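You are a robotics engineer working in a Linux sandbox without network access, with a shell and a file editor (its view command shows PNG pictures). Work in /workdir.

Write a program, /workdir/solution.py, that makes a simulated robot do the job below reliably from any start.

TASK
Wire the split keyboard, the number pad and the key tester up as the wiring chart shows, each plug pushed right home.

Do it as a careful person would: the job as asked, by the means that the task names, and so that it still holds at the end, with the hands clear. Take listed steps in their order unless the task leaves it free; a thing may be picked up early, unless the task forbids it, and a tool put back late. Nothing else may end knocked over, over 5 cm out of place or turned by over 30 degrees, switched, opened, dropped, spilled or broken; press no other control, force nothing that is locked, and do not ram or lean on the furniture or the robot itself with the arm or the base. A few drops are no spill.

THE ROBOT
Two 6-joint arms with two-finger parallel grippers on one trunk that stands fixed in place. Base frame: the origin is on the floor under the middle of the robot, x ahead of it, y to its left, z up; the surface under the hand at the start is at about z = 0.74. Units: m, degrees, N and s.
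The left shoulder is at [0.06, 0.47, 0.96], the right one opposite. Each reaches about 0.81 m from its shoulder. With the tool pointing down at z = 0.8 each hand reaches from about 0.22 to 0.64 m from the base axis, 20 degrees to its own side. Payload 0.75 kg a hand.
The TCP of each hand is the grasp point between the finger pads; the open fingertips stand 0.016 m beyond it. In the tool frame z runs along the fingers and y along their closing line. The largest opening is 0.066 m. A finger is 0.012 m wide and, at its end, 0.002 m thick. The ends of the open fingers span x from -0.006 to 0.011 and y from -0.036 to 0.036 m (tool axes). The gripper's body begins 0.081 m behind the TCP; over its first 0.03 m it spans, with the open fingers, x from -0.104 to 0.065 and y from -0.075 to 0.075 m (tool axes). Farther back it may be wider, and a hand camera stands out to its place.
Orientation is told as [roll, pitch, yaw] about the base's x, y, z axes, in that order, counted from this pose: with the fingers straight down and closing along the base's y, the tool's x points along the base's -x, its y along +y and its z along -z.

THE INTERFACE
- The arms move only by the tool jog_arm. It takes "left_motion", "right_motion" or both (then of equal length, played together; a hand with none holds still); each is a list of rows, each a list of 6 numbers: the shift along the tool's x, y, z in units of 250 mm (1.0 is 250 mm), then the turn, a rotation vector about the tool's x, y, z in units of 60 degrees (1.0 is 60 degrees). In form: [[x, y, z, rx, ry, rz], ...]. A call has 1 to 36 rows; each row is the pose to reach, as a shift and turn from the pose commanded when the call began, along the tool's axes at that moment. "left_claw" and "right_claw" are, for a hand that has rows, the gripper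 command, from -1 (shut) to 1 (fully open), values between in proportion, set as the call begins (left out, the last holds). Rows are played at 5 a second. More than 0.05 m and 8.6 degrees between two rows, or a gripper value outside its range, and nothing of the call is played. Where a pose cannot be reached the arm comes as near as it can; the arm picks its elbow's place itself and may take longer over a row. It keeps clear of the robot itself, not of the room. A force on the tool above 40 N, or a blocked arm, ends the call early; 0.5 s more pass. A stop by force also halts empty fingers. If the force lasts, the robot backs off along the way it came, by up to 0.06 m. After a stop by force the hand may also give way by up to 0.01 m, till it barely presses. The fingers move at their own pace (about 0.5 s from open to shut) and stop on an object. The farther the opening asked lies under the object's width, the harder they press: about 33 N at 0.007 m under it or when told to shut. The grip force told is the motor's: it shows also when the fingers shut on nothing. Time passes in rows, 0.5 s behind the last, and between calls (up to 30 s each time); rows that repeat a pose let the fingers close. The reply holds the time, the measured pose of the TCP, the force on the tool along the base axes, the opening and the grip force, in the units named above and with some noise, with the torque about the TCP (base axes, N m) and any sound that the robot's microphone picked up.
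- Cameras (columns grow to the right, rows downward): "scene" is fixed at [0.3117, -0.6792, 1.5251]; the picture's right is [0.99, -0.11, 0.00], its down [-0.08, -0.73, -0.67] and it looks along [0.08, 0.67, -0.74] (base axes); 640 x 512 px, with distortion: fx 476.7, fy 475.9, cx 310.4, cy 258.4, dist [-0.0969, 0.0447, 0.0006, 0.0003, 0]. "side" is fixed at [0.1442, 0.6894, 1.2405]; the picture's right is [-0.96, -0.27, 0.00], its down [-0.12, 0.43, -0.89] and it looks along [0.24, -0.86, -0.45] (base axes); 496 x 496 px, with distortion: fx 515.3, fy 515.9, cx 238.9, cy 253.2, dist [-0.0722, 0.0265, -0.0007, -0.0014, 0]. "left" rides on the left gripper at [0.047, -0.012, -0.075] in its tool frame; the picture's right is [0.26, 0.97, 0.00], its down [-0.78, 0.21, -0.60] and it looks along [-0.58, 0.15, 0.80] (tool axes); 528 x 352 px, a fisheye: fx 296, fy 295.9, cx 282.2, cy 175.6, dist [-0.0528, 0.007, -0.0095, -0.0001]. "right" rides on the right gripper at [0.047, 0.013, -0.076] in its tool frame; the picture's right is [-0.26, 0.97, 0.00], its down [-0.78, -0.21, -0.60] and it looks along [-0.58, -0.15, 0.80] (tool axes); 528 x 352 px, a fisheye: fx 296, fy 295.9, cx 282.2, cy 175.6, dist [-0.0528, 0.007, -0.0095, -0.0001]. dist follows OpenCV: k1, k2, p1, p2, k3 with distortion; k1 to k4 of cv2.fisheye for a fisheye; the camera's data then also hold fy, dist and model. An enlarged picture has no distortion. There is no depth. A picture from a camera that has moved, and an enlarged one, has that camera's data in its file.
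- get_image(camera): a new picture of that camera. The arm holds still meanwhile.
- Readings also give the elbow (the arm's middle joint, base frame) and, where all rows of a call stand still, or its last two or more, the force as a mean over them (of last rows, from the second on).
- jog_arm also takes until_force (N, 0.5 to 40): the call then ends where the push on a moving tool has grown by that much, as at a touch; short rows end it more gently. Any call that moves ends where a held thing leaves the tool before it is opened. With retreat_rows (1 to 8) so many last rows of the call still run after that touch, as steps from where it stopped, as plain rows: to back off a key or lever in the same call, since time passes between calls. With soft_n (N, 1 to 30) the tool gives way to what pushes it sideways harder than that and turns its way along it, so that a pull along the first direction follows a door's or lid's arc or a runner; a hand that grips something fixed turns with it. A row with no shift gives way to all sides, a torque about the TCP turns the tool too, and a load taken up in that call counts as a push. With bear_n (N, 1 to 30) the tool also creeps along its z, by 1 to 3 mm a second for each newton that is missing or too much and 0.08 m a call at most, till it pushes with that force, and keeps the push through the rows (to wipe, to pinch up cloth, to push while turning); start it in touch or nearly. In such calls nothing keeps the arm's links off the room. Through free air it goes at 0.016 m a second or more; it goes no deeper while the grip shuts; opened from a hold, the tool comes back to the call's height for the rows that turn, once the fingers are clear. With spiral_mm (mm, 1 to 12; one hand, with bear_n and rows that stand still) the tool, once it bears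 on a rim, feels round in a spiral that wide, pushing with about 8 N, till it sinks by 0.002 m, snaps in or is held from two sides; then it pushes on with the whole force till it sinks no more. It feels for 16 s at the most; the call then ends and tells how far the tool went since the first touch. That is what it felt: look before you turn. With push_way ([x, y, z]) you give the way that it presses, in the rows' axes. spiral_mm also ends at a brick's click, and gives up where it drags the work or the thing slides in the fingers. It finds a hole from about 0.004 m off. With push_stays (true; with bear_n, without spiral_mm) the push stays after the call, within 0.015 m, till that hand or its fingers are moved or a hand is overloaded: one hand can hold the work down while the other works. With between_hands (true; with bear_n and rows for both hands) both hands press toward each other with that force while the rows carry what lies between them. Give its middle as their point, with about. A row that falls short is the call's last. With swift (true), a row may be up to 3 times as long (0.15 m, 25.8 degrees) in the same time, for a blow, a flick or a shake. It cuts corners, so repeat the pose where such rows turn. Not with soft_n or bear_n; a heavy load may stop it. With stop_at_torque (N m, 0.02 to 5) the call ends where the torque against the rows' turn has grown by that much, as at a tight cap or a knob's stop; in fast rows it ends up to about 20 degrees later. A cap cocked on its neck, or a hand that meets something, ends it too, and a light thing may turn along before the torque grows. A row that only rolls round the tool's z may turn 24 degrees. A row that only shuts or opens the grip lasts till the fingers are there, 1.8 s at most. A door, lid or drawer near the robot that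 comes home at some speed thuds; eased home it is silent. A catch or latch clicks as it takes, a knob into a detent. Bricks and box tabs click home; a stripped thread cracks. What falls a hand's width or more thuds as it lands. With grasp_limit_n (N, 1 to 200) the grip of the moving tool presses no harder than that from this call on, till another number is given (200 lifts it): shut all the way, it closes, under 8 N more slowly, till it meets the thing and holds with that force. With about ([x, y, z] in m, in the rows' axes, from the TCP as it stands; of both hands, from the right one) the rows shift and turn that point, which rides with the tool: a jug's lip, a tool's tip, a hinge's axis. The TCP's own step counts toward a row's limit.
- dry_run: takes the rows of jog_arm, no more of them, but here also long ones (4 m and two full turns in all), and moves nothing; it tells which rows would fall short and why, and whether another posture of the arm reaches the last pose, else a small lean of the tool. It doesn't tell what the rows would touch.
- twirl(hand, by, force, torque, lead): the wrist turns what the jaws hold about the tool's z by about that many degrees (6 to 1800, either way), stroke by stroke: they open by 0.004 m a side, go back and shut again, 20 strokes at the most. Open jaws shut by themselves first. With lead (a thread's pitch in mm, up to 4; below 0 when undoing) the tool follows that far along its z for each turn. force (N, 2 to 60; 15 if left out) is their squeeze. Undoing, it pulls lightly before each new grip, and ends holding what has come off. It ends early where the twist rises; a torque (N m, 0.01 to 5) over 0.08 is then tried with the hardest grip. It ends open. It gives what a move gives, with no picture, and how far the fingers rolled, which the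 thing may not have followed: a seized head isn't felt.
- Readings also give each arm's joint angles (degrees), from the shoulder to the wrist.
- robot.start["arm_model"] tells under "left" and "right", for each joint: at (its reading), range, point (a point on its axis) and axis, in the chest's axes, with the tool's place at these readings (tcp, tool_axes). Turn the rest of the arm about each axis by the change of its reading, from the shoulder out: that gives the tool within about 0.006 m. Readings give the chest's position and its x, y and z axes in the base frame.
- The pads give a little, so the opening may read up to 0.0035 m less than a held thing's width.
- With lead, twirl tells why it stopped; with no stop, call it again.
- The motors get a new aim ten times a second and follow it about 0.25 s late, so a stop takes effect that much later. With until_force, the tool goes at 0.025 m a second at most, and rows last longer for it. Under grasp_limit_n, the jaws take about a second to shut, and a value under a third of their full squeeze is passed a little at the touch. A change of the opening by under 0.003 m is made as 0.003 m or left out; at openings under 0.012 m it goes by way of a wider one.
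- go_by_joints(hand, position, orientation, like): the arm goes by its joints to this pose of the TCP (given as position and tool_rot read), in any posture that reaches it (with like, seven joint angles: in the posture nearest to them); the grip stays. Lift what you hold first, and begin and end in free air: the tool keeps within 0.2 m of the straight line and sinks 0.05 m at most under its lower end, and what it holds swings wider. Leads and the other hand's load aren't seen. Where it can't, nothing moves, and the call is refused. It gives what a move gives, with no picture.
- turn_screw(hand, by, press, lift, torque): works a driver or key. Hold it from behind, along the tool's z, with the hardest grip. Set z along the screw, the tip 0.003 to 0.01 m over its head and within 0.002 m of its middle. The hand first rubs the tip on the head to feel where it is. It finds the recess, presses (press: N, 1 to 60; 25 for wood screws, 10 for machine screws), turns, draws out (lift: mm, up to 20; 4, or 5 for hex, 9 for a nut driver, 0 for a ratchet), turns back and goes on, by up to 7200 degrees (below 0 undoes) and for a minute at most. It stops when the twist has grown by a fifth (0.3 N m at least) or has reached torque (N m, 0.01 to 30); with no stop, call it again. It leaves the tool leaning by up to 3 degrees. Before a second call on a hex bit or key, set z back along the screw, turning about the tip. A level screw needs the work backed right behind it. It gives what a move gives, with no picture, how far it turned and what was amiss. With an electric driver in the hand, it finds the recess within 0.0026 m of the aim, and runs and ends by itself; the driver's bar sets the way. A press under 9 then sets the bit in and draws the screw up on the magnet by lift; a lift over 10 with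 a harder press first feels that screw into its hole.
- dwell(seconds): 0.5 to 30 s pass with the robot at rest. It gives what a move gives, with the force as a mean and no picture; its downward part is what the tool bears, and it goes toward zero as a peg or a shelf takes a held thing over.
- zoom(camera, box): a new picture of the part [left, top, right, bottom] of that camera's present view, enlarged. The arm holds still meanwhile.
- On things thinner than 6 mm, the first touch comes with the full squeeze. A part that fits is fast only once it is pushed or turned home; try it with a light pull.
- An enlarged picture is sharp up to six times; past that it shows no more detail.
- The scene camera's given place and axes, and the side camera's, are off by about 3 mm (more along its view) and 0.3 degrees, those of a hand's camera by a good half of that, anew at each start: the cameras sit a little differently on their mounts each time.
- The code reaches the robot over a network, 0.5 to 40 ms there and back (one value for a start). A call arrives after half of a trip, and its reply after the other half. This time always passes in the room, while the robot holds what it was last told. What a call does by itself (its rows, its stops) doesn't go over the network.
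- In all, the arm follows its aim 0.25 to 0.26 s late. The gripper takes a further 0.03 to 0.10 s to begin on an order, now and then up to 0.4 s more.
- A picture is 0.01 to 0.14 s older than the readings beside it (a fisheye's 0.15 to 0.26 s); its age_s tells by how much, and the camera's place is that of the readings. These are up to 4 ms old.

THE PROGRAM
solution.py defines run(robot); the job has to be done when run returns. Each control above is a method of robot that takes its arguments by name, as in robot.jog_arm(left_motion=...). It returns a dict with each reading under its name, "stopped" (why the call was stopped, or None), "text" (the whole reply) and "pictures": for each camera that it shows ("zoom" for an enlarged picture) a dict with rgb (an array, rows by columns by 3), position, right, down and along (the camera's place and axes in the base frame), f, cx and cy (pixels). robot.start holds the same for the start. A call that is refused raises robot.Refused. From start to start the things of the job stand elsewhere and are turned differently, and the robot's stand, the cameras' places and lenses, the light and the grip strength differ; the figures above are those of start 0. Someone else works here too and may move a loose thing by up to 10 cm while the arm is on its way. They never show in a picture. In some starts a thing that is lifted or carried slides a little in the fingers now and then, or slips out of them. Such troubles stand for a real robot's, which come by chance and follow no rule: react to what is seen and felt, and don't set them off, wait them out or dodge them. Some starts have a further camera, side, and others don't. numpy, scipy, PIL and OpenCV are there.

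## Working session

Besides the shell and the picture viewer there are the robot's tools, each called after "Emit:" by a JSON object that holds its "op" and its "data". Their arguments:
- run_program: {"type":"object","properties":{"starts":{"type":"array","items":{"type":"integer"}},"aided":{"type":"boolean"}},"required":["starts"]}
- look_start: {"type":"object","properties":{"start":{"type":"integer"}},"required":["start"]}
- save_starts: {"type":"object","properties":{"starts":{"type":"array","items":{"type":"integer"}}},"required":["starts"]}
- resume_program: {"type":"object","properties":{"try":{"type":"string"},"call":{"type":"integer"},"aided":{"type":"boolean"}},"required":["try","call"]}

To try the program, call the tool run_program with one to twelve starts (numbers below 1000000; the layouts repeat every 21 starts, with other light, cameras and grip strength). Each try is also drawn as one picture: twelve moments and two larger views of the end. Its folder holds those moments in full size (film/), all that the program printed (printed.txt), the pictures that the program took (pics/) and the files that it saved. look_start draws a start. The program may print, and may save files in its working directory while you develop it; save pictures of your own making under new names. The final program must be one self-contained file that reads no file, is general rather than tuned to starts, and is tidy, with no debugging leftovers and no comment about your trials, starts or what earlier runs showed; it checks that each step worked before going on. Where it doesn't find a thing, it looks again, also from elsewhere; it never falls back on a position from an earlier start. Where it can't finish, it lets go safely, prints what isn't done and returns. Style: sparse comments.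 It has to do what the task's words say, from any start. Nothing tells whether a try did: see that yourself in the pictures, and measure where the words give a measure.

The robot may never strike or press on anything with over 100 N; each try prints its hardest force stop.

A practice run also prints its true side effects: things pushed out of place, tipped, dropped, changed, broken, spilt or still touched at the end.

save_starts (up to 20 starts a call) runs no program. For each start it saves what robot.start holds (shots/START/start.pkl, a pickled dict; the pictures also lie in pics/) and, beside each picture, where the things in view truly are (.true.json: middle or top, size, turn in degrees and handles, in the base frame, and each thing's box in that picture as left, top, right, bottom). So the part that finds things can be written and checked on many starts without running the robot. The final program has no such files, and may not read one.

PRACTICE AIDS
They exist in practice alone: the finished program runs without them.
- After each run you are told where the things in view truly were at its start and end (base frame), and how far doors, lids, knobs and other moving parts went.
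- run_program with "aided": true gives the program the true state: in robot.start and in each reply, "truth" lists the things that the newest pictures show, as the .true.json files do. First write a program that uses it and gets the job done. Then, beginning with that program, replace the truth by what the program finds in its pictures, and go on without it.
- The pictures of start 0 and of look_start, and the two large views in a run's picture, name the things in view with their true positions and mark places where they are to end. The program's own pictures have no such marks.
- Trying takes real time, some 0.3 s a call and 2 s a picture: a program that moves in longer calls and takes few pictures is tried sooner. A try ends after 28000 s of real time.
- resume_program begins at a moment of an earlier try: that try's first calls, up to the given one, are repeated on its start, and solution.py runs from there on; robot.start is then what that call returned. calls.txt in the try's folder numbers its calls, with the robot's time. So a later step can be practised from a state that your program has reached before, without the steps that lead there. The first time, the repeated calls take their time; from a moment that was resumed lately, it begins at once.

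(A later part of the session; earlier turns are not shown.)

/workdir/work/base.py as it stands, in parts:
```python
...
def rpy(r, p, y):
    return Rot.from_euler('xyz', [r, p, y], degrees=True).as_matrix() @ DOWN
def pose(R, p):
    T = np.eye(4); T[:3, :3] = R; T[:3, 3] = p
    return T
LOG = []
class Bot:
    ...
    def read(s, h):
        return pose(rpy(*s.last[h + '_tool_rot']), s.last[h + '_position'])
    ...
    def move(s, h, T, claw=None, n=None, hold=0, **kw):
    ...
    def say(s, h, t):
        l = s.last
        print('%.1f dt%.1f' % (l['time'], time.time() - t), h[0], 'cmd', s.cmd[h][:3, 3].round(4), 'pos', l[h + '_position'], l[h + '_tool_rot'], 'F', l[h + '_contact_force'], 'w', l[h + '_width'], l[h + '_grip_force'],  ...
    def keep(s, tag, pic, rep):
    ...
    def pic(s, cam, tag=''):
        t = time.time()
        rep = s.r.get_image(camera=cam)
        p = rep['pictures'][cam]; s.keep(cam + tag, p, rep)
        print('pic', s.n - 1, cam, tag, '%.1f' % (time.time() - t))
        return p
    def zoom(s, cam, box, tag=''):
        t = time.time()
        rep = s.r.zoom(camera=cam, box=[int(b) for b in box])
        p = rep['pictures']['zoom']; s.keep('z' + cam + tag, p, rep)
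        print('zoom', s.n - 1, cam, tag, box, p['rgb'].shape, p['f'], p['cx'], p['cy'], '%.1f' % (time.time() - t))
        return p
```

```bash
cd /workdir; ls -R runs/003_start0 | head -60; head -c 600 runs/003_start0/printed.txt; cat runs/003_start0/calls.txt | cut -c1-150
cat > work/show.py <<'E'
import sys,pickle,glob,cv2,numpy as np
def load(run,i):
    f=glob.glob(f'/workdir/runs/{run}*/**/{i:03d}_*.pkl',recursive=True)[0]
    return pickle.load(open(f,'rb'))
def mont(ims,cols,out='/workdir/work/v.jpg',gamma=1.0,scale=1.0):
    H=max(i.shape[0] for i in ims);W=max(i.shape[1] for i in ims)
    ims=[np.pad(i,((0,H-i.shape[0]),(0,W-i.shape[1]),(0,0))) for i in ims]
    while len(ims)%cols: ims.append(ims[0]*0)
    m=np.vstack([np.hstack(ims[k:k+cols]) for k in range(0,len(ims),cols)])
    m=((m/255.)**gamma*255).astype(np.uint8)
    if scale!=1: m=cv2.resize(m,None,fx=scale,fy=scale,interpolation=cv2.INTER_AREA if scale<1 else cv2.INTER_CUBIC)
    cv2.imwrite(out,m[:,:,::-1],[1,92])
if __name__=='__main__':
    run=sys.argv[1]; idx=eval(sys.argv[2]); cols=int(sys.argv[3]); g=float(sys.argv[4]) if len(sys.argv)>4 else 1
    sc=float(sys.argv[5]) if len(sys.argv)>5 else 1
    ims=[]
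    for i in idx:
        im=load(run,i)[0]['rgb'].copy(); cv2.putText(im,str(i),(5,20),0,0.6,(255,255,0),2); ims.append(im)
    mont(ims,cols,gamma=g,scale=sc)
E
python3 work/show.py 003 "[0,1,2,6,8,9]" 3 0.7
```

```text
runs/003_start0:
000_left.pkl
001_zleft.pkl
002_zleft.pkl
003_zleft.pkl
004_scene.pkl
005_side.pkl
006_left.pkl
007_right.pkl
008_zright.pkl
009_right.pkl
calls.txt
film
film.png
pics
printed.txt
solution.py

runs/003_start0/film:
00_0s.png
01_0s.png
02_2s.png
03_2s.png
04_2s.png
05_2s.png
06_9s.png
07_9s.png
08_9s.png
09_9s.png
10_9s.png
11_9s.png

runs/003_start0/pics:
000_left.json
000_left.png
000_right.json
000_right.png
000_scene.json
000_scene.png
000_side.json
000_side.png
002_left.json
002_left.png
003_zoom.json
003_zoom.png
004_zoom.json
004_zoom.png
005_zoom.json
005_zoom.png
006_scene.json
006_scene.png
007_side.json
007_side.png
009_left.json
009_left.png
011_right.json
011_right.png
012_zoom.json
012_zoom.png
015_right.json
/workdir/runs/003_start0 ['.link', 'solution.py', 'printed.txt', 'pics'] <class '__main__.Robot'> ['Refused', 'start']
[{'name': 'red cable', 'centre': [0.319, 0.101, 0.743], 'corners': [[0.273, 0.13, 0.742], [0.277, 0.067, 0.742], [0.396, 0.055, 0.745], [0.39, 0.155, 0.745]], 'top_z': 0.745}, {'name': 'red plug', 'centre': [0.41, 0.156, 0.745], 'size': [0.011, 0.011, 0.045], 'yaw': -87.0, 'tilt': 90, 'foot_top_z': [0.74, 0.751]}, {'name': 'red plug', 'centre': [0.416, 0.056, 0.745], 'size': [0.011, 0.011, 0.045], 'yaw': -87.0, 'tilt': 90, 'foot_top_z': [0.74, 0.751]}, {'name': 'yellow cable',1 2.4 s jog_arm
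2 2.4 s get_image
3 2.4 s zoom
4 2.4 s zoom
5 2.4 s zoom
6 2.4 s get_image
7 2.5 s get_image
8 4.4 s jog_arm
9 4.4 s get_image
10 6.7 s jog_arm
11 6.7 s get_image
12 6.7 s zoom
13 8.7 s jog_arm
14 8.7 s get_image
```

View /workdir/work/v.jpg

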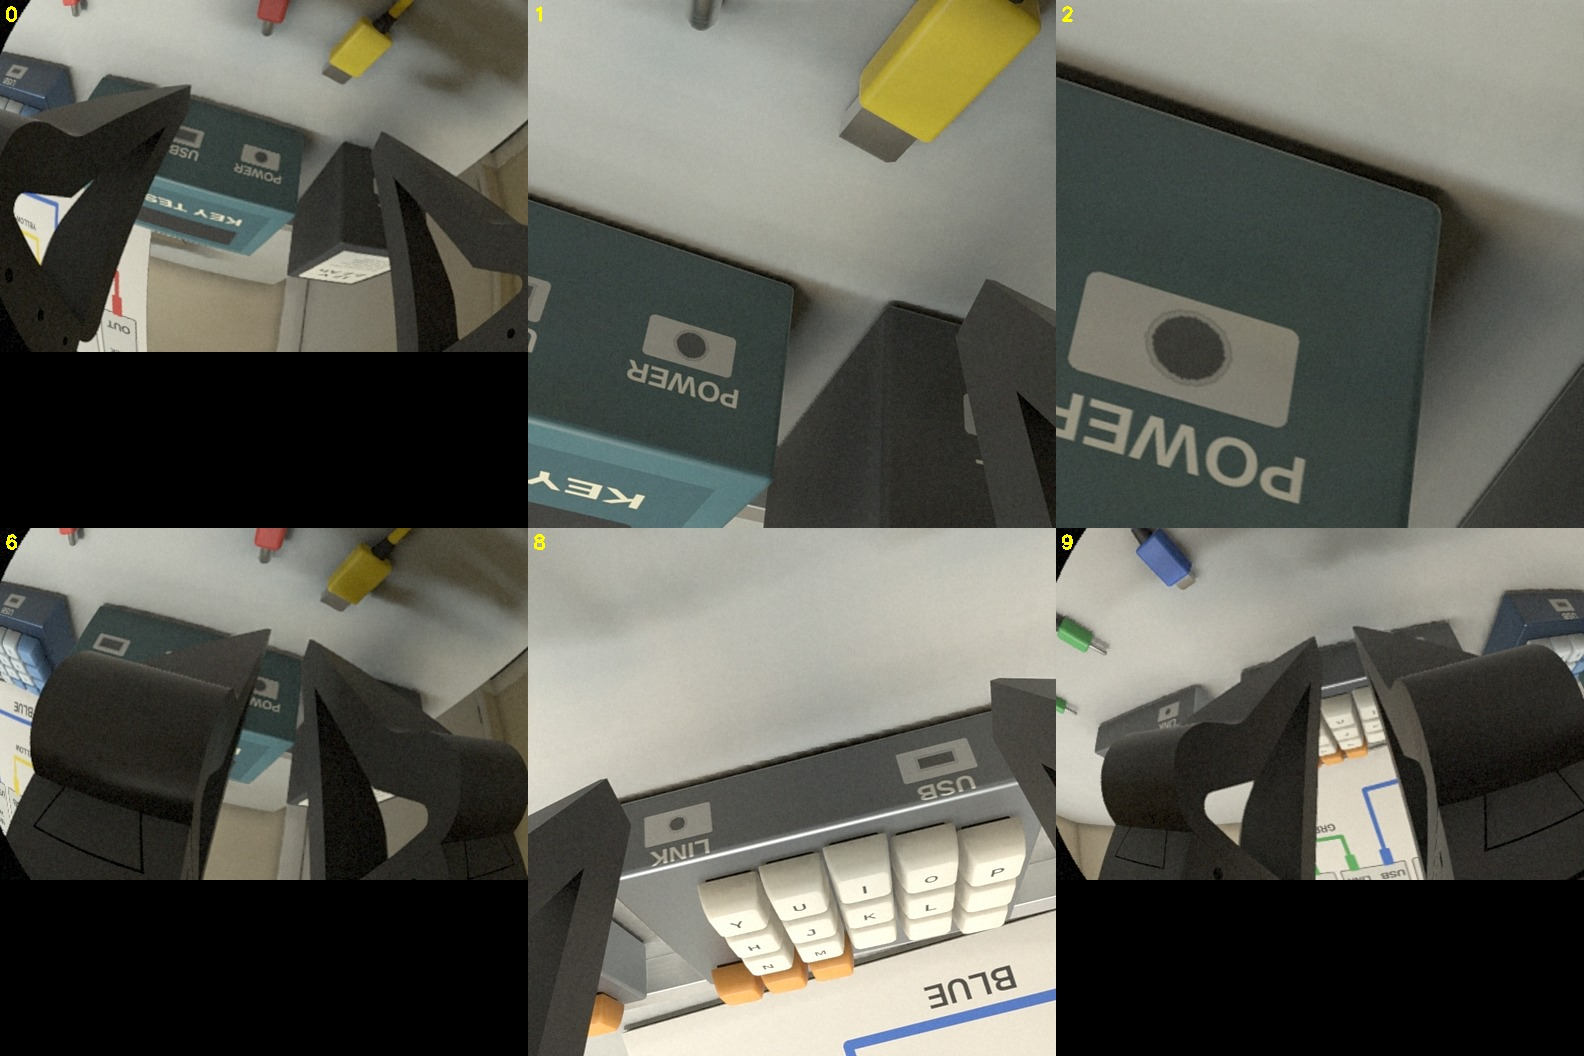

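```bash
cd /workdir; cat >> work/base.py <<'E'
def axes(p):
    return np.array([p['right'], p['down'], p['along']], float)
def project(p, X):
    c = (np.atleast_2d(X) - p['position']) @ axes(p).T
    m = p.get('model')
    if m == 'fisheye':
        r = np.hypot(c[:, 0], c[:, 1]) + 1e-12; t = np.arctan2(r, c[:, 2]); k = p['dist']
        d = t * (1 + k[0] * t**2 + k[1] * t**4 + k[2] * t**6 + k[3] * t**8)
        x, y = c[:, 0] / r * d, c[:, 1] / r * d
    else:
        x, y = c[:, 0] / c[:, 2], c[:, 1] / c[:, 2]
        if m:
            k = p['dist']; r2 = x * x + y * y; g = 1 + k[0] * r2 + k[1] * r2**2 + k[4] * r2**3
            x, y = x * g + 2 * k[2] * x * y + k[3] * (r2 + 2 * x * x), y * g + k[2] * (r2 + 2 * y * y) + 2 * k[3] * x * y
    return np.c_[p['f'] * x + p['cx'], p.get('fy', p['f']) * y + p['cy']]
E
cat work/base.py - > solution.py <<'E'
def run(robot):
    b = Bot(robot)
    def boxat(p, X, h):
        u = project(p, X)[0]
        return [max(0, u[0] - h), max(0, u[1] - h), min(528, u[0] + h), min(352, u[1] + h)]
    for h, ys in (('left', [0.249, 0.17, 0.13, 0.09, -0.01]), ('right', [-0.11, -0.16, -0.2, -0.27, -0.32])):
        for y in ys:
            b.move(h, pose(rpy(0, -30, 0), [0.44, y, 0.795]), hold=2)
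            p = b.pic(h)
            b.zoom(h, boxat(p, [0.486, y, 0.765], 50))
            b.zoom(h, boxat(p, [0.486, y, 0.765], 130))
        b.move(h, pose(rpy(0, 0, 0), [0.35, ys[0], 0.9]), hold=0)
        for t in robot.start['truth']:
            if 'plug' in t['name'] and (t['centre'][1] > -0.05) == (h == 'left'):
                c = np.array(t['centre'])
                b.move(h, pose(rpy(0, 20, 0), c + [0.0, 0, 0.045]), hold=2)
                p = b.pic(h)
                b.zoom(h, boxat(p, c, 80))
        b.move(h, pose(rpy(0, 0, 0), [0.32, 0.3 if h == 'left' else -0.3, 1.0]), hold=0)
E
```

```text
(no output)
```

Emit:
{"op": "run_program", "data": {"starts": [0], "aided": true}}

```text
start 0: the program ran to its end; ended at 37 s after 68 calls; force stops 0; side effects: none; picture: runs/004_start0/film.png
truly, at the start (base frame, m): red cable middle [0.319, 0.101, 0.743]; red plug middle [0.41, 0.156, 0.745], turned -87.0 degrees; red plug middle [0.416, 0.056, 0.745], turned -87.0 degrees; yellow cable middle [0.321, 0.167, 0.744]; yellow plug middle [0.424, 0.196, 0.744], turned -102.0 degrees; yellow plug middle [0.402, 0.099, 0.744], turned -102.0 degrees; blue cable middle [0.277, -0.125, 0.742]; blue plug middle [0.374, -0.021, 0.744], turned -85.0 degrees; blue plug middle [0.391, -0.21, 0.744], turned -84.0 degrees; green cable middle [0.319, -0.365, 0.743]; green plug middle [0.396, -0.289, 0.745], turned -73.0 degrees; green plug middle [0.426, -0.384, 0.745], turned -73.0 degrees; key tester middle [0.538, 0.128, 0.767], turned -93.0 degrees; power pack middle [0.538, 0.249, 0.773], turned -89.0 degrees; main keyboard half middle [0.535, -0.157, 0.761], turned -93.0 degrees; number pad middle [0.528, -0.015, 0.761], turned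 -96.0 degrees
truly, at the end (base frame, m): red cable middle [0.319, 0.101, 0.743]; red plug middle [0.41, 0.156, 0.745], turned -87.0 degrees; red plug middle [0.416, 0.056, 0.745], turned -87.0 degrees; yellow cable middle [0.321, 0.167, 0.744]; yellow plug middle [0.424, 0.196, 0.744], turned -102.0 degrees; yellow plug middle [0.402, 0.099, 0.744], turned -102.0 degrees; blue cable middle [0.277, -0.125, 0.742]; blue plug middle [0.374, -0.021, 0.744], turned -85.0 degrees; blue plug middle [0.391, -0.21, 0.744], turned -84.0 degrees; green cable middle [0.319, -0.365, 0.743]; green plug middle [0.396, -0.289, 0.745], turned -73.0 degrees; green plug middle [0.426, -0.384, 0.745], turned -73.0 degrees; second keyboard half middle [0.53, -0.317, 0.761], turned -90.0 degrees; power pack middle [0.538, 0.249, 0.773], turned -89.0 degrees; main keyboard half middle [0.535, -0.157, 0.761], turned -93.0 degrees; key tester middle [0.538, 0.128, 0.767], turned -93.0 degrees
85473209), np.float64(107.84231862789514), np.float64(339.4000398547321), np.float64(207.84231862789514)] (528, 528, 3) 1513.1 227.1 363.8 0.4
zoom 33 right  [np.float64(159.40003985473209), np.float64(27.84231862789514), np.float64(419.4000398547321), np.float64(287.8423186278951)] (528, 528, 3) 491.6 247.2 308.3 0.4
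27.1 dt0.3 r cmd [ 0.44  -0.27   0.795] pos [0.4396, -0.2635, 0.7923] [0.0, -29.4, 0.1] F [2.4, 0.4, -1.7] w 0.0659 0.1 
pic 34 right  0.4
zoom 35 right  [np.float64(235.67766462060712), np.float64(103.16774013400808), np.float64(335.6776646206071), np.float64(203.16774013400808)] (528, 528, 3) 1509.1 248.8 384.8 0.4
zoom 36 right  [np.float64(155.67766462060712), np.float64(23.167740134008085), np.float64(415.6776646206071), np.float64(283.1677401340081)] (528, 528, 3) 488.4 256.9 317.2 0.4
28.4 dt0.3 r cmd [ 0.44  -0.32   0.795] pos [0.4385, -0.3134, 0.7937] [0.3, -29.5, -0.2] F [1.8, -0.1, -1.6] w 0.0659 0.1 
pic 37 right  0.6
zoom 38 right  [np.float64(235.35438640857882), np.float64(101.7040076616482), np.float64(335.3543864085788), np.float64(201.7040076616482)] (528, 528, 3) 1507.1 248.5 395.4 0.4
zoom 39 right  [np.float64(155.35438640857882), np.float64(21.704007661648205), np.float64(415.3543864085788), np.float64(281.70400766164823)] (528, 528, 3) 486.8 256.9 321.7 0.4
30.4 dt0.5 r cmd [ 0.35 -0.11  0.9 ] pos [0.3494, -0.1138, 0.9042] [0.1, -0.3, 0.2] F [-1.5, -2.4, 0.3] w 0.0659 0.0 
32.1 dt0.4 r cmd [ 0.391 -0.21   0.789] pos [0.3942, -0.2063, 0.7883] [0.3, 20.1, 0.1] F [-2.4, -1.4, 0.6] w 0.0659 0.0 
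pic 40 right  0.5
zoom 41 right  [np.float64(203.2455294694309), np.float64(50.54961682270138), np.float64(363.2455294694309), np.float64(210.54961682270138)] (528, 528, 3) 878.8 260.9 418.3 0.4
33.5 dt0.3 r cmd [ 0.396 -0.289  0.79 ] pos [0.3972, -0.2845, 0.7846] [0.5, 20.8, 0.1] F [1.9, 1.2, -0.8] w 0.0659 0.0 
pic 42 right  0.5
zoom 43 right  [np.float64(201.27878117516195), np.float64(58.36192289870428), np.float64(361.27878117516195), np.float64(218.36192289870428)] (528, 528, 3) 887.6 268.1 392.2 0.4
35.0 dt0.4 r cmd [ 0.426 -0.384  0.79 ] pos [0.4263, -0.3789, 0.7837] [0.9, 20.7, 0.3] F [2.6, 0.4, -2.1] w 0.0659 0.0 
pic 44 right  0.4
zoom 45 right  [np.float64(200.27165406224157), np.float64(61.329799266559434), np.float64(360.27165406224157), np.float64(221.32979926655943)] (528, 528, 3) 890.4 271.4 382.1 0.4
37.0 dt0.4 r cmd [ 0.32 -0.3   1.  ] pos [0.3181, -0.3013, 0.9931] [0.1, 1.1, 0.2] F [0.0, 0.6, -1.3] w 0.0659 0.0
```

```bash
cd /workdir; python3 work/show.py 004 "[1,4,7,10,13,26,32,35,38,16,18,20,22,24,41,43]" 4 0.7 0.8
```

```text
(no output)
```

View /workdir/work/v.jpg

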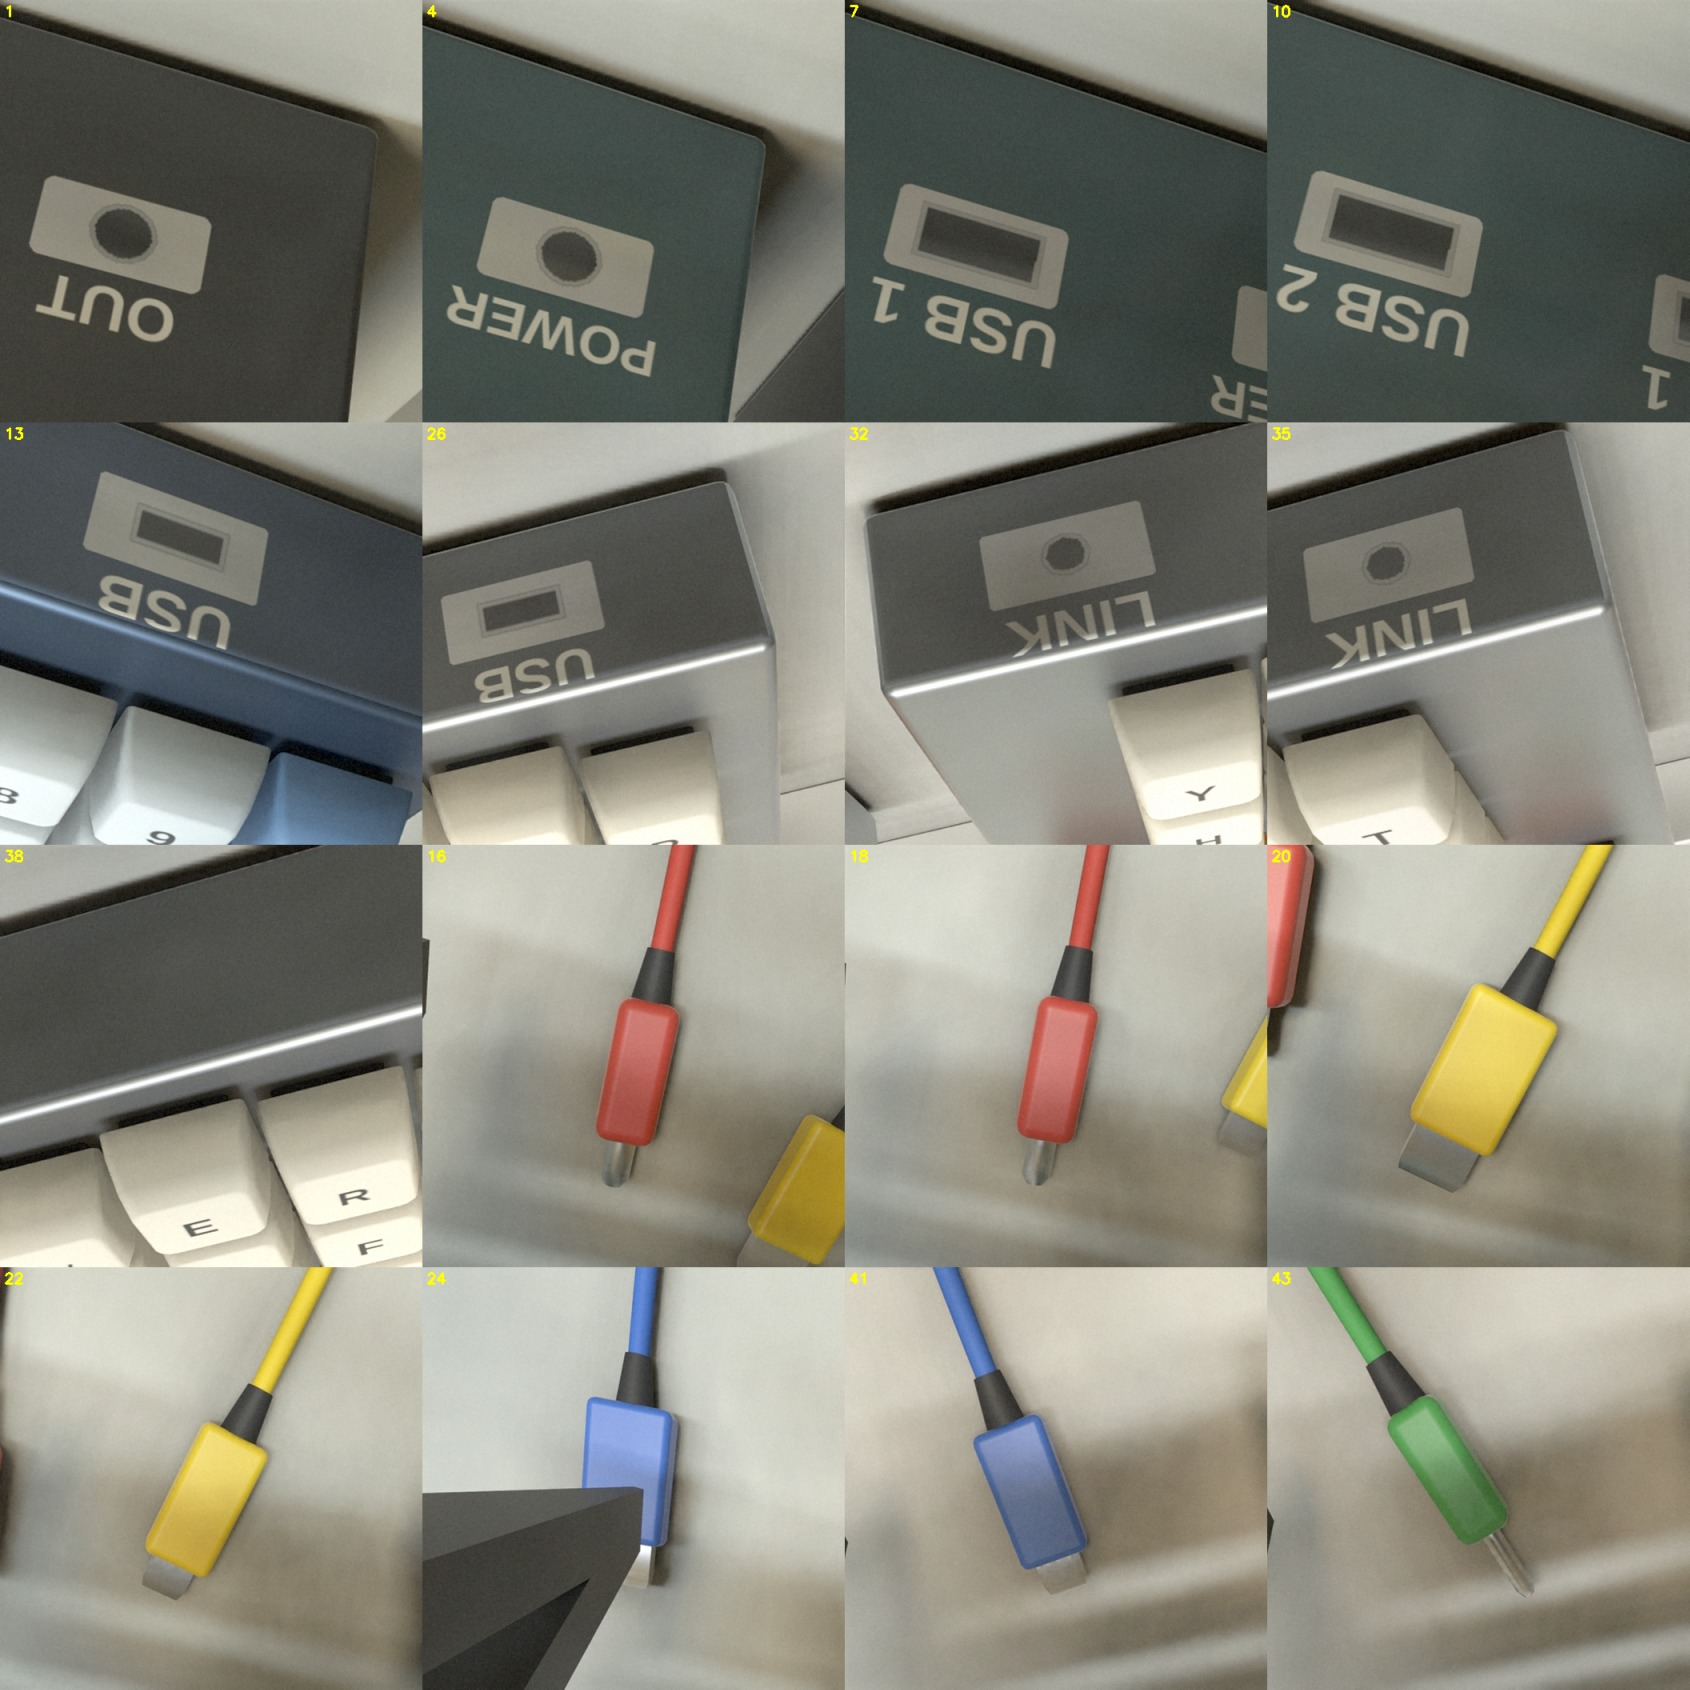

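```bash
cd /workdir
cat > work/kin.py <<'E'
import sys; sys.path.insert(0,'/workdir/work')
from base import *
J6=[0,1,3,4,5,6]
class Kin:
    def __init__(s,start,h):
        m=start['arm_model'][h]; ch=np.array(start['chest position'])
        s.q0=np.array(m['at'])[J6]; s.P=np.array(m['point'])[J6]+ch; s.A=np.array(m['axis'])[J6]; s.A/=np.linalg.norm(s.A,axis=1)[:,None]
        s.lim=np.array(m['range'])[J6]
        s.T0=pose(Rot.from_matrix(np.array(m['tool_axes']).T).as_matrix(),np.array(m['tcp'])+ch)
    def fk(s,q,jac=False):
        T=np.eye(4); ax=[];pt=[]
        for a,p,d in zip(s.A,s.P,np.radians(q-s.q0)):
            ax.append(T[:3,:3]@a); pt.append(T[:3,:3]@p+T[:3,3])
            R=cv2.Rodrigues(a*d)[0]; T=T@pose(R,p-R@p)
        T=T@s.T0
        if not jac: return T
        ax=np.array(ax);pt=np.array(pt)
        return T,np.vstack([np.cross(ax,T[:3,3]-pt).T,ax.T])
    def ik(s,T,q):
        q=np.array(q,float)
        for _ in range(100):
            F,J=s.fk(q,True)
            e=np.r_[T[:3,3]-F[:3,3],cv2.Rodrigues(T[:3,:3]@F[:3,:3].T)[0].ravel()]
            if np.abs(e).max()<1e-6: break
            d=np.linalg.solve(J.T@J+1e-6*np.eye(6),J.T@e)
            q+=np.degrees(d*min(1,0.2/np.abs(d).max()))
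        return q,np.abs(e).max()
if __name__=='__main__':
    st=pickle.load(open('/workdir/shots/0/start.pkl','rb'))
    k=Kin(st,'left')
    print(k.fk(np.array([46.6, 29.4, 104.1, -33.3, 33.2, 72.4]))[:3,3],[0.4306, 0.166, 0.805])
    for pitch in (0,-10,-20,-30):
        print('pitch',pitch)
        for x in (0.3,0.4,0.47,0.53):
            out=[]
            for y in (0.44,0.35,0.25,0.1,0,-0.1):
                q,e=k.ik(pose(rpy(0,pitch,0),[x,y,0.76]),k.q0); out.append('%4.0f,%4.0f,%4.0f%s'%(q[2],q[3],q[4],'!' if e>1e-4 else ' '))
            print(x,' | '.join(out))
E
python3 work/kin.py
```

```text
[0.43001261 0.16618729 0.80429186] [0.4306, 0.166, 0.805]
pitch 0
0.3  144,   0,  22  |  139,   0,  25  |  126,   0,  32  |   98,   0,  46  |   70,   0,  60  |    8,   0,  91!
0.4  123,   0,  33  |  118,   0,  36  |  107,   0,  41  |   79,   0,  56  |   45,   0,  73  |    3,   0,  94!
0.47  106,   0,  42  |  101,   0,  44  |   91,   0,  50  |   60,   0,  66  |    7,   0,  92! |    0,   0,  96!
0.53   89,  -0,  51  |   85,   0,  53  |   73,   0,  59  |   29,   0,  81  |    3,   0,  94! |   21,   0,  86!
pitch -10
0.3  151, -11,   8  |  145, -22,  13  |  132, -19,  23  |  103, -14,  39  |   76, -11,  54  |   11,  -9,  87 
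0.4  130,  -3,  19  |  126, -10,  22  |  114, -12,  30  |   86, -11,  46  |   56,  -9,  62  |    5,  -8,  88!
0.47  114,  -2,  27  |  110,  -6,  30  |   99,  -8,  37  |   70,  -9,  53  |   25,  -8,  77  |    1,  -7,  89!
0.53   99,  -1,  35  |   95,  -4,  38  |   84,  -6,  44  |   50,  -7,  63  |    5,  -7,  86! |   22,  -7,  79!
pitch -20
0.3  158,-159,   9  |  151, -96,  11  |  136, -55,  19  |  107, -32,  36  |   80, -25,  50  |   32, -20,  73 
0.4  137, -33,   4  |  132, -46,  11  |  121, -37,  21  |   93, -26,  38  |   64, -21,  54  |    9, -17,  82!
0.47  122,  -8,  12  |  118, -24,  16  |  107, -26,  25  |   79, -22,  43  |   44, -18,  61  |    3, -16,  83!
0.53  108,  -4,  19  |  104, -14,  23  |   93, -19,  31  |   62, -18,  49  |    9, -15,  77! |    1, -14,  83!
pitch -30
0.3  163,-167,  29  |  155,-128,  24  |  140, -87,  25  |  109, -52,  37  |   83, -40,  49  |   39, -31,  69 
0.4  144,-165,  14  |  138,-120,  15  |  126, -79,  20  |   98, -47,  35  |   70, -36,  49  |   13, -28,  76!
0.47  129,-149,   5  |  124, -92,  10  |  113, -62,  19  |   85, -40,  36  |   54, -32,  53  |    7, -25,  76!
0.53  115, -36,   4  |  111, -53,  11  |  100, -46,  21  |   71, -34,  40  |   29, -26,  62  |    2, -22,  76!
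```

```bash
cd /workdir; python3 - <<'E'
s=open('work/base.py').read()
s=s.replace("LOG = []","_log = []\ndef log(*a):\n    if not _log: _log.append(open('log.txt', 'w'))\n    print(*a, file=_log[0], flush=True)\n")
s=s.replace("print('%.1f dt","log('%.1f dt").replace("print('pic'","log('pic'").replace("print('zoom', s.n - 1, cam, tag, box, p['rgb'].shape, p['f'], p['cx'], p['cy'], '%.1f' % (time.time() - t))","log('zoom', s.n - 1, cam, tag, p['f'])")
s+='''
def boxat(p, X, h):
    u = project(p, X)[0]; H, W = p['rgb'].shape[:2]
    u = np.clip(u, h, [W - h, H - h])
    return [u[0] - h, u[1] - h, u[0] + h, u[1] + h]
'''
open('work/base.py','w').write(s)
E
cat work/base.py - > solution.py <<'E'
def run(robot):
    b = Bot(robot); h = 'left'
    sc = robot.start['pictures']['scene']; sd = robot.start['pictures']['side']
    b.move('right', pose(rpy(0, 0, 0), [0.25, -0.35, 1.05]))
    for c, yaw, pitch, w in (([0.424, 0.196, 0.744], -12, -25, 16), ([0.416, 0.056, 0.745], 3, -12, 11)):
        c = np.array(c)
        R = rpy(0, pitch, yaw)
        G = np.array([0.0, 0, 0.011])
        T = pose(R, c - R @ G + [0, 0, 0.03])
        b.move(h, T, claw=0.0, hold=2)
        p = b.pic(h); b.zoom(h, [190, 0, 390, 200])
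        b.zoom('side', boxat(sd, c + [0, 0, 0.02], 45)); b.zoom('scene', boxat(sc, c + [0, 0, 0.02], 45))
        T[2, 3] -= 0.04
        r = b.move(h, T, n=10, until_force=4)
        log(r['text'])
        b.zoom(h, [200, 40, 380, 220])
        b.zoom('side', boxat(sd, c + [0, 0, 0.02], 45))
        z = [[0] * 6] * 4
        b.last = robot.jog_arm(left_motion=z, left_claw=-1); b.say(h, time.time())
        b.zoom(h, [200, 40, 380, 220])
        b.cmd[h] = b.read(h)
        T = b.read(h); T[2, 3] += 0.03
        b.move(h, T, n=4, hold=2)
        b.zoom(h, [200, 40, 380, 220])
        b.zoom('side', boxat(sd, c + [0, 0, 0.04], 45))
        T = pose(rpy(0, pitch, -3), [0.45, 0.128 if w == 16 else 0.168, 0.78])
        b.move(h, T, n=8, hold=2)
        b.pic(h); b.zoom(h, [220, 60, 350, 190])
        b.zoom('side', boxat(sd, T[:3, 3], 45))
        T = pose(R, c - R @ G + [0, 0, 0.003])
        b.move(h, T, n=8, hold=2)
        b.move(h, T, claw=0, hold=3)
        T[2, 3] += 0.05
        b.move(h, T)
E
```

```text
(no output)
```

Emit:
{"op": "run_program", "data": {"starts": [0], "aided": true}}

```text
start 0: the program ran to its end; ended at 32 s after 41 calls; force stops 0; side effects: none; picture: runs/005_start0/film.png
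truly, at the start (base frame, m): red cable middle [0.319, 0.101, 0.743]; red plug middle [0.41, 0.156, 0.745], turned -87.0 degrees; red plug middle [0.416, 0.056, 0.745], turned -87.0 degrees; yellow cable middle [0.321, 0.167, 0.744]; yellow plug middle [0.424, 0.196, 0.744], turned -102.0 degrees; yellow plug middle [0.402, 0.099, 0.744], turned -102.0 degrees; blue cable middle [0.277, -0.125, 0.742]; blue plug middle [0.374, -0.021, 0.744], turned -85.0 degrees; blue plug middle [0.391, -0.21, 0.744], turned -84.0 degrees; green cable middle [0.319, -0.365, 0.743]; green plug middle [0.396, -0.289, 0.745], turned -73.0 degrees; green plug middle [0.426, -0.384, 0.745], turned -73.0 degrees; key tester middle [0.538, 0.128, 0.767], turned -93.0 degrees; power pack middle [0.538, 0.249, 0.773], turned -89.0 degrees; main keyboard half middle [0.535, -0.157, 0.761], turned -93.0 degrees; number pad middle [0.528, -0.015, 0.761], turned -96.0 degrees
truly, at the end (base frame, m): red cable middle [0.312, 0.131, 0.743]; red plug middle [0.39, 0.22, 0.745], turned -75.0 degrees; red plug middle [0.414, 0.062, 0.745], turned -96.0 degrees; yellow cable middle [0.32, 0.164, 0.746]; yellow plug middle [0.421, 0.198, 0.745], turned -100.0 degrees; yellow plug middle [0.403, 0.095, 0.744], turned -101.0 degrees; blue cable middle [0.277, -0.125, 0.742]; blue plug middle [0.374, -0.021, 0.744], turned -85.0 degrees; blue plug middle [0.391, -0.21, 0.744], turned -84.0 degrees; green cable middle [0.319, -0.365, 0.743]; green plug middle [0.396, -0.289, 0.745], turned -73.0 degrees; green plug middle [0.426, -0.384, 0.745], turned -73.0 degrees; key tester middle [0.538, 0.128, 0.767], turned -93.0 degrees; number pad middle [0.528, -0.015, 0.761], turned -96.0 degrees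; power pack middle [0.538, 0.249, 0.773], turned -89.0 degrees; main keyboard half middle [0.535, -0.157, 0.761], turned -93.0 degrees
```

```bash
cd /workdir; grep -v "^right\|^chest\|^zoom\|^pic" runs/005_start0/log.txt | cut -c1-220; python3 work/show.py 005 "[1,4,5,6,7,8,10,11,13,16,17,18,19,20,22,23]" 4 0.7 0.75
```

```text
1.8 dt0.4 r cmd [ 0.25 -0.35  1.05] pos [0.2497, -0.3463, 1.0519] [0.4, -0.4, 0.0] F [0.9, 0.8, 0.6] w 0.0659 0.0 
4.1 dt0.5 l cmd [0.4195 0.197  0.784 ] pos [0.423, 0.1927, 0.7877] [-0.5, -25.2, -12.1] F [0.1, 0.3, 0.8] w 0.0331 0.2 
6.6 dt0.6 l cmd [0.4195 0.197  0.744 ] pos [0.4221, 0.194, 0.7595] [-0.4, -25.3, -11.9] F [0.4, 1.2, 3.2] w 0.0331 0.2 stopped in row 10 (left hand): the force on the tool changed by as much as was asked; the commanded p
time: 6.6
left_position: [0.4221, 0.194, 0.7595]
left_tool_rot: [-0.4, -25.3, -11.9]
left_contact_force: [0.4, 1.2, 3.2]
left_wrist_torque: [0.06, -0.03, -0.06]
left_width: 0.0331
left_grip_force: 0.2
left_joint angles: [42.7, 31.3, 0.0, 113.6, -44.5, 17.7, 71.3]
left_elbow: [0.2121, 0.3298, 1.1848]
left joints allow a turn about the tool's z of: [240.0, -100.0]
stopped in row 10 (left hand): the force on the tool changed by as much as was asked; the commanded pose now lies on the row's line, as far along as the tool got
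8.1 dt0.0 l cmd [0.4195 0.197  0.744 ] pos [0.4223, 0.1932, 0.7596] [-0.7, -25.4, -11.8] F [0.6, -0.3, -0.7] w 0.0148 33.1 
9.9 dt1.0 l cmd [0.4223 0.1932 0.7896] pos [0.4211, 0.1949, 0.7829] [-0.4, -24.9, -11.5] F [0.8, -1.3, -2.2] w 0.0148 33.4 
12.4 dt2.0 l cmd [0.45  0.128 0.78 ] pos [0.4504, 0.1337, 0.7806] [0.4, -24.8, -3.0] F [-1.4, 1.4, 1.4] w 0.0148 33.2 
14.9 dt2.0 l cmd [0.4195 0.197  0.757 ] pos [0.4191, 0.1913, 0.7589] [-0.5, -25.4, -12.4] F [1.6, -4.1, 2.3] w 0.0148 32.7 
16.5 dt0.5 l cmd [0.4195 0.197  0.757 ] pos [0.4181, 0.1907, 0.7593] [-0.4, -25.4, -12.7] F [-0.5, -2.7, 1.6] w 0.0324 0.1 
17.4 dt0.3 l cmd [0.4195 0.197  0.807 ] pos [0.4155, 0.1986, 0.7997] [0.7, -24.2, -12.5] F [0.4, -1.0, -0.9] w 0.0328 0.1 
19.1 dt0.4 l cmd [0.4137 0.0559 0.7858] pos [0.4139, 0.0579, 0.785] [0.6, -12.1, 2.7] F [-1.0, 2.3, 0.4] w 0.0328 0.0 
21.6 dt0.5 l cmd [0.4137 0.0559 0.7458] pos [0.4139, 0.057, 0.7579] [0.5, -12.0, 3.0] F [0.8, -1.7, 0.5] w 0.0328 0.0 stopped in row 10 (left hand): the force on the tool changed by as much as was asked; the commanded po
time: 21.6
left_position: [0.4139, 0.057, 0.7579]
left_tool_rot: [0.5, -12.0, 3.0]
left_contact_force: [0.8, -1.7, 0.5]
left_wrist_torque: [0.0, 0.02, 0.0]
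left_width: 0.0328
left_grip_force: 0.0
left_joint angles: [53.1, 49.2, 0.0, 72.6, -12.8, 52.6, 63.4]
left_elbow: [0.2201, 0.2571, 1.1111]
left joints allow a turn about the tool's z of: [230.0, -110.0]
stopped in row 10 (left hand): the force on the tool changed by as much as was asked; the commanded pose now lies on the row's line, as far along as the tool got
23.1 dt0.0 l cmd [0.4137 0.0559 0.7458] pos [0.4138, 0.0573, 0.7579] [0.5, -12.0, 3.0] F [1.7, -1.7, 0.2] w 0.0097 33.4 
24.9 dt0.9 l cmd [0.4138 0.0573 0.7879] pos [0.4118, 0.0603, 0.7797] [1.3, -11.5, 3.1] F [1.2, -2.5, -1.2] w 0.0097 32.8 
27.4 dt1.6 l cmd [0.45  0.168 0.78 ] pos [0.4466, 0.1682, 0.7745] [0.3, -11.1, -3.2] F [0.8, 0.6, -1.4] w 0.0097 33.5 
30.0 dt1.6 l cmd [0.4137 0.0559 0.7588] pos [0.4126, 0.0589, 0.7627] [0.0, -11.8, 2.7] F [-1.6, 2.1, 0.4] w 0.0097 33.4 
31.5 dt0.7 l cmd [0.4137 0.0559 0.7588] pos [0.4127, 0.0588, 0.7627] [-0.1, -11.8, 3.2] F [-1.3, 1.7, 0.3] w 0.0328 0.1 
32.4 dt0.4 l cmd [0.4137 0.0559 0.8088] pos [0.4105, 0.0628, 0.7998] [1.1, -11.2, 3.2] F [0.0, 0.0, -0.9] w 0.0328 0.0 
```

View /workdir/work/v.jpg

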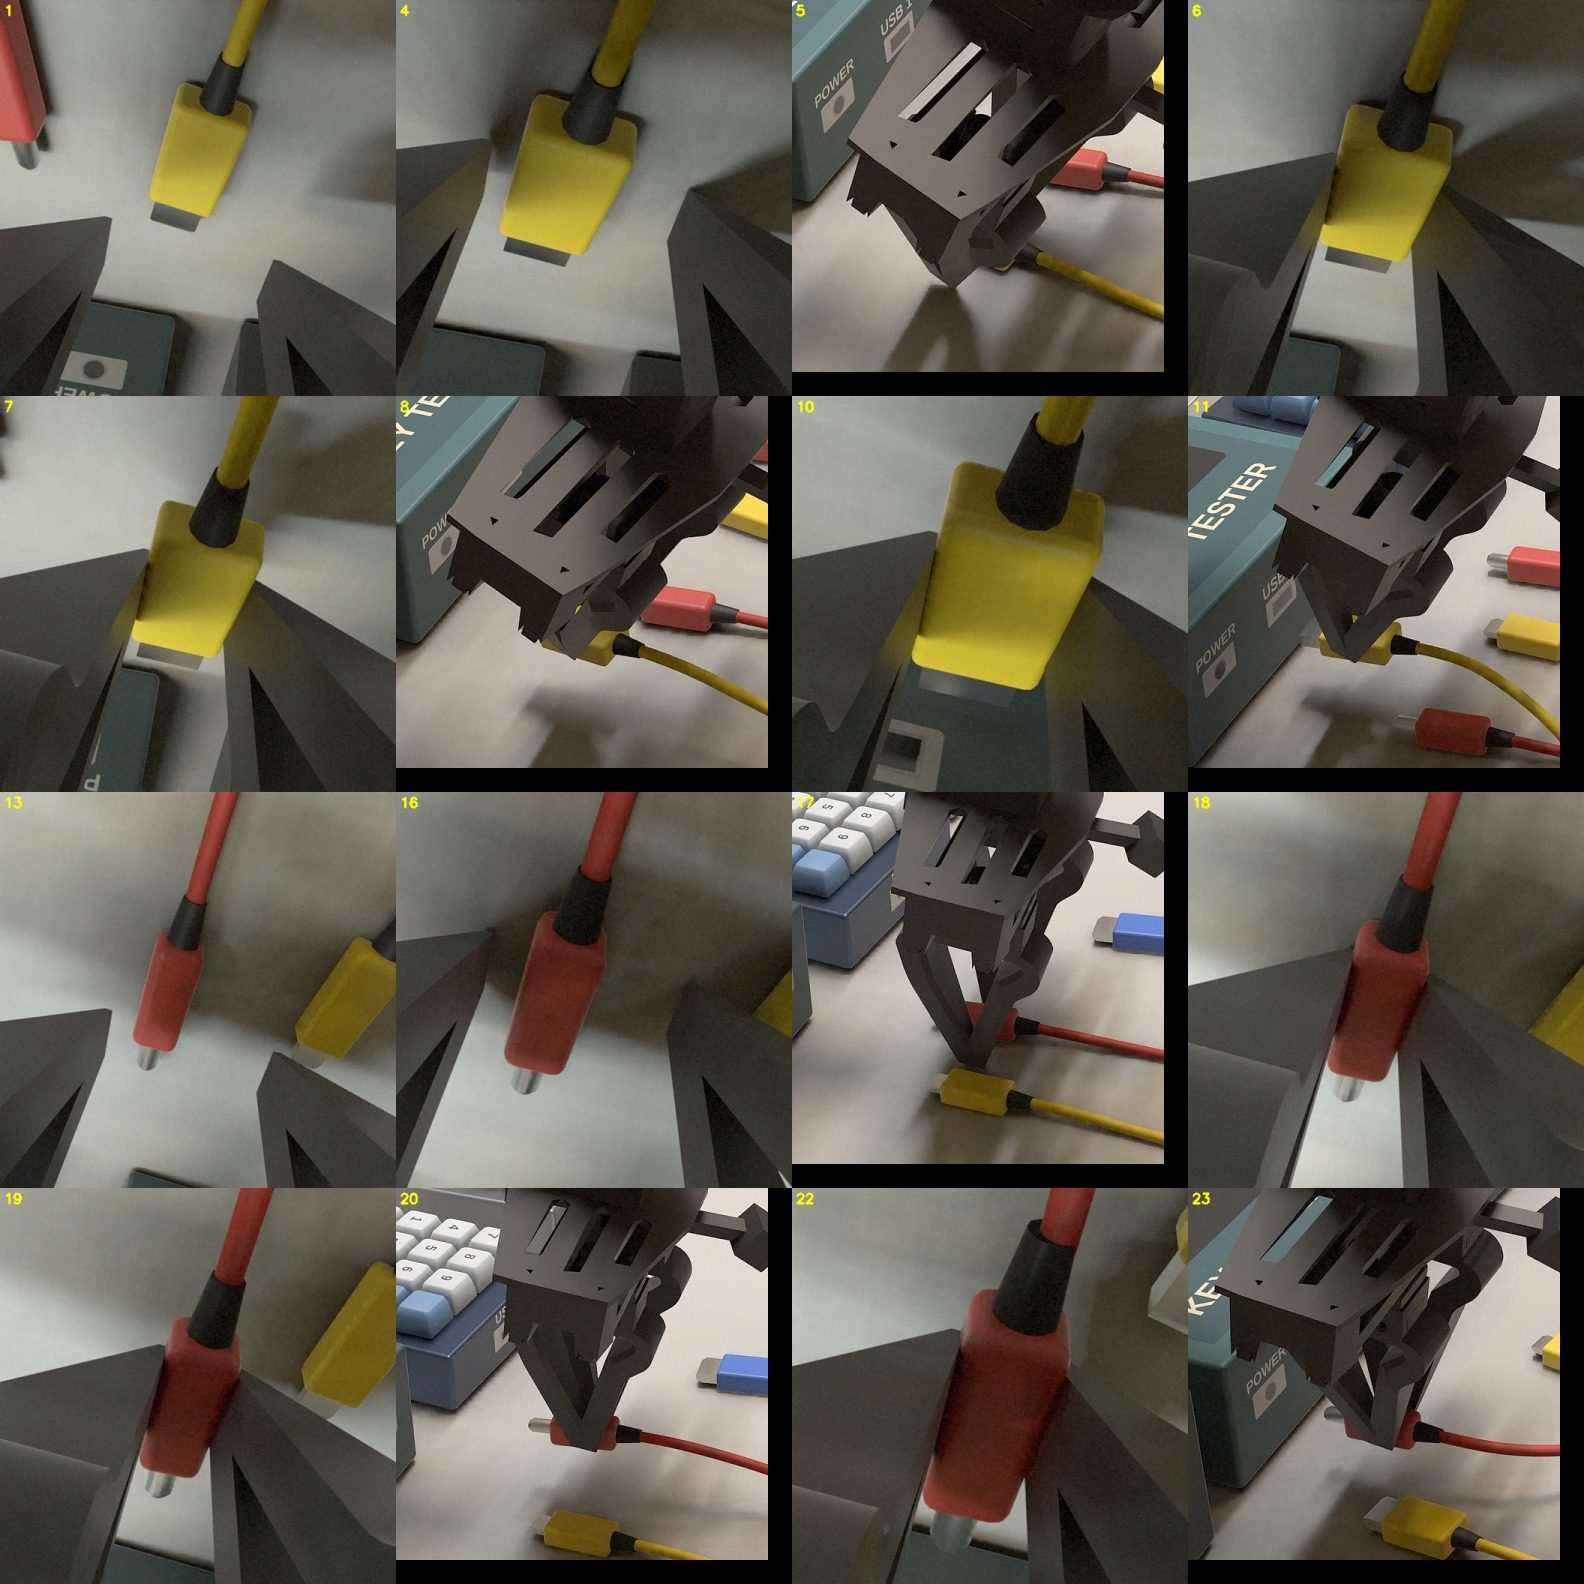

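```bash
cd /workdir
cat > work/cal1.py <<'E'
import sys; sys.path.insert(0,'/workdir/work')
from base import *; from show import *
from scipy.optimize import least_squares
dev={'pack':([0.538,0.249],1,60),'tester':([0.538,0.128],-3,130),'pad':([0.528,-0.015],-6,88),'main':([0.535,-0.157],-3,130),'second':([0.53,-0.317],0,130)}
def devT(n):
    c,yaw,w=dev[n]; R=Rot.from_euler('z',yaw,degrees=True).as_matrix()
    return pose(R,np.r_[c,0.74]-R@[0.05,0,0])
ims=[]
for i,n in ((2,'pack'),(5,'tester'),(8,'tester'),(11,'tester'),(14,'pad'),(27,'main'),(30,'main'),(33,'main'),(36,'second')):
    p,r=load('004',i); T=devT(n); S=4
    yy,zz=np.meshgrid(np.arange(75,-75,-1/S),np.arange(75,-10,-1/S))
    X=np.c_[0*yy.ravel(),yy.ravel(),zz.ravel()]/1000@T[:3,:3].T+T[:3,3]
    uv=project(p,X).astype(np.float32)
    im=cv2.remap(p['rgb'],uv[:,0].reshape(yy.shape),uv[:,1].reshape(yy.shape),cv2.INTER_LINEAR)
    for k in range(-70,80,10): cv2.line(im,((75-k)*S,300),((75-k)*S,310 if k else 330),(255,0,0),1)
    for k in range(0,70,10): cv2.line(im,(0,(75-k)*S),(20,(75-k)*S),(255,0,0),1)
    ims.append(im)
mont(ims,3,gamma=0.7)
E
python3 work/cal1.py
```

```text
(no output)
```

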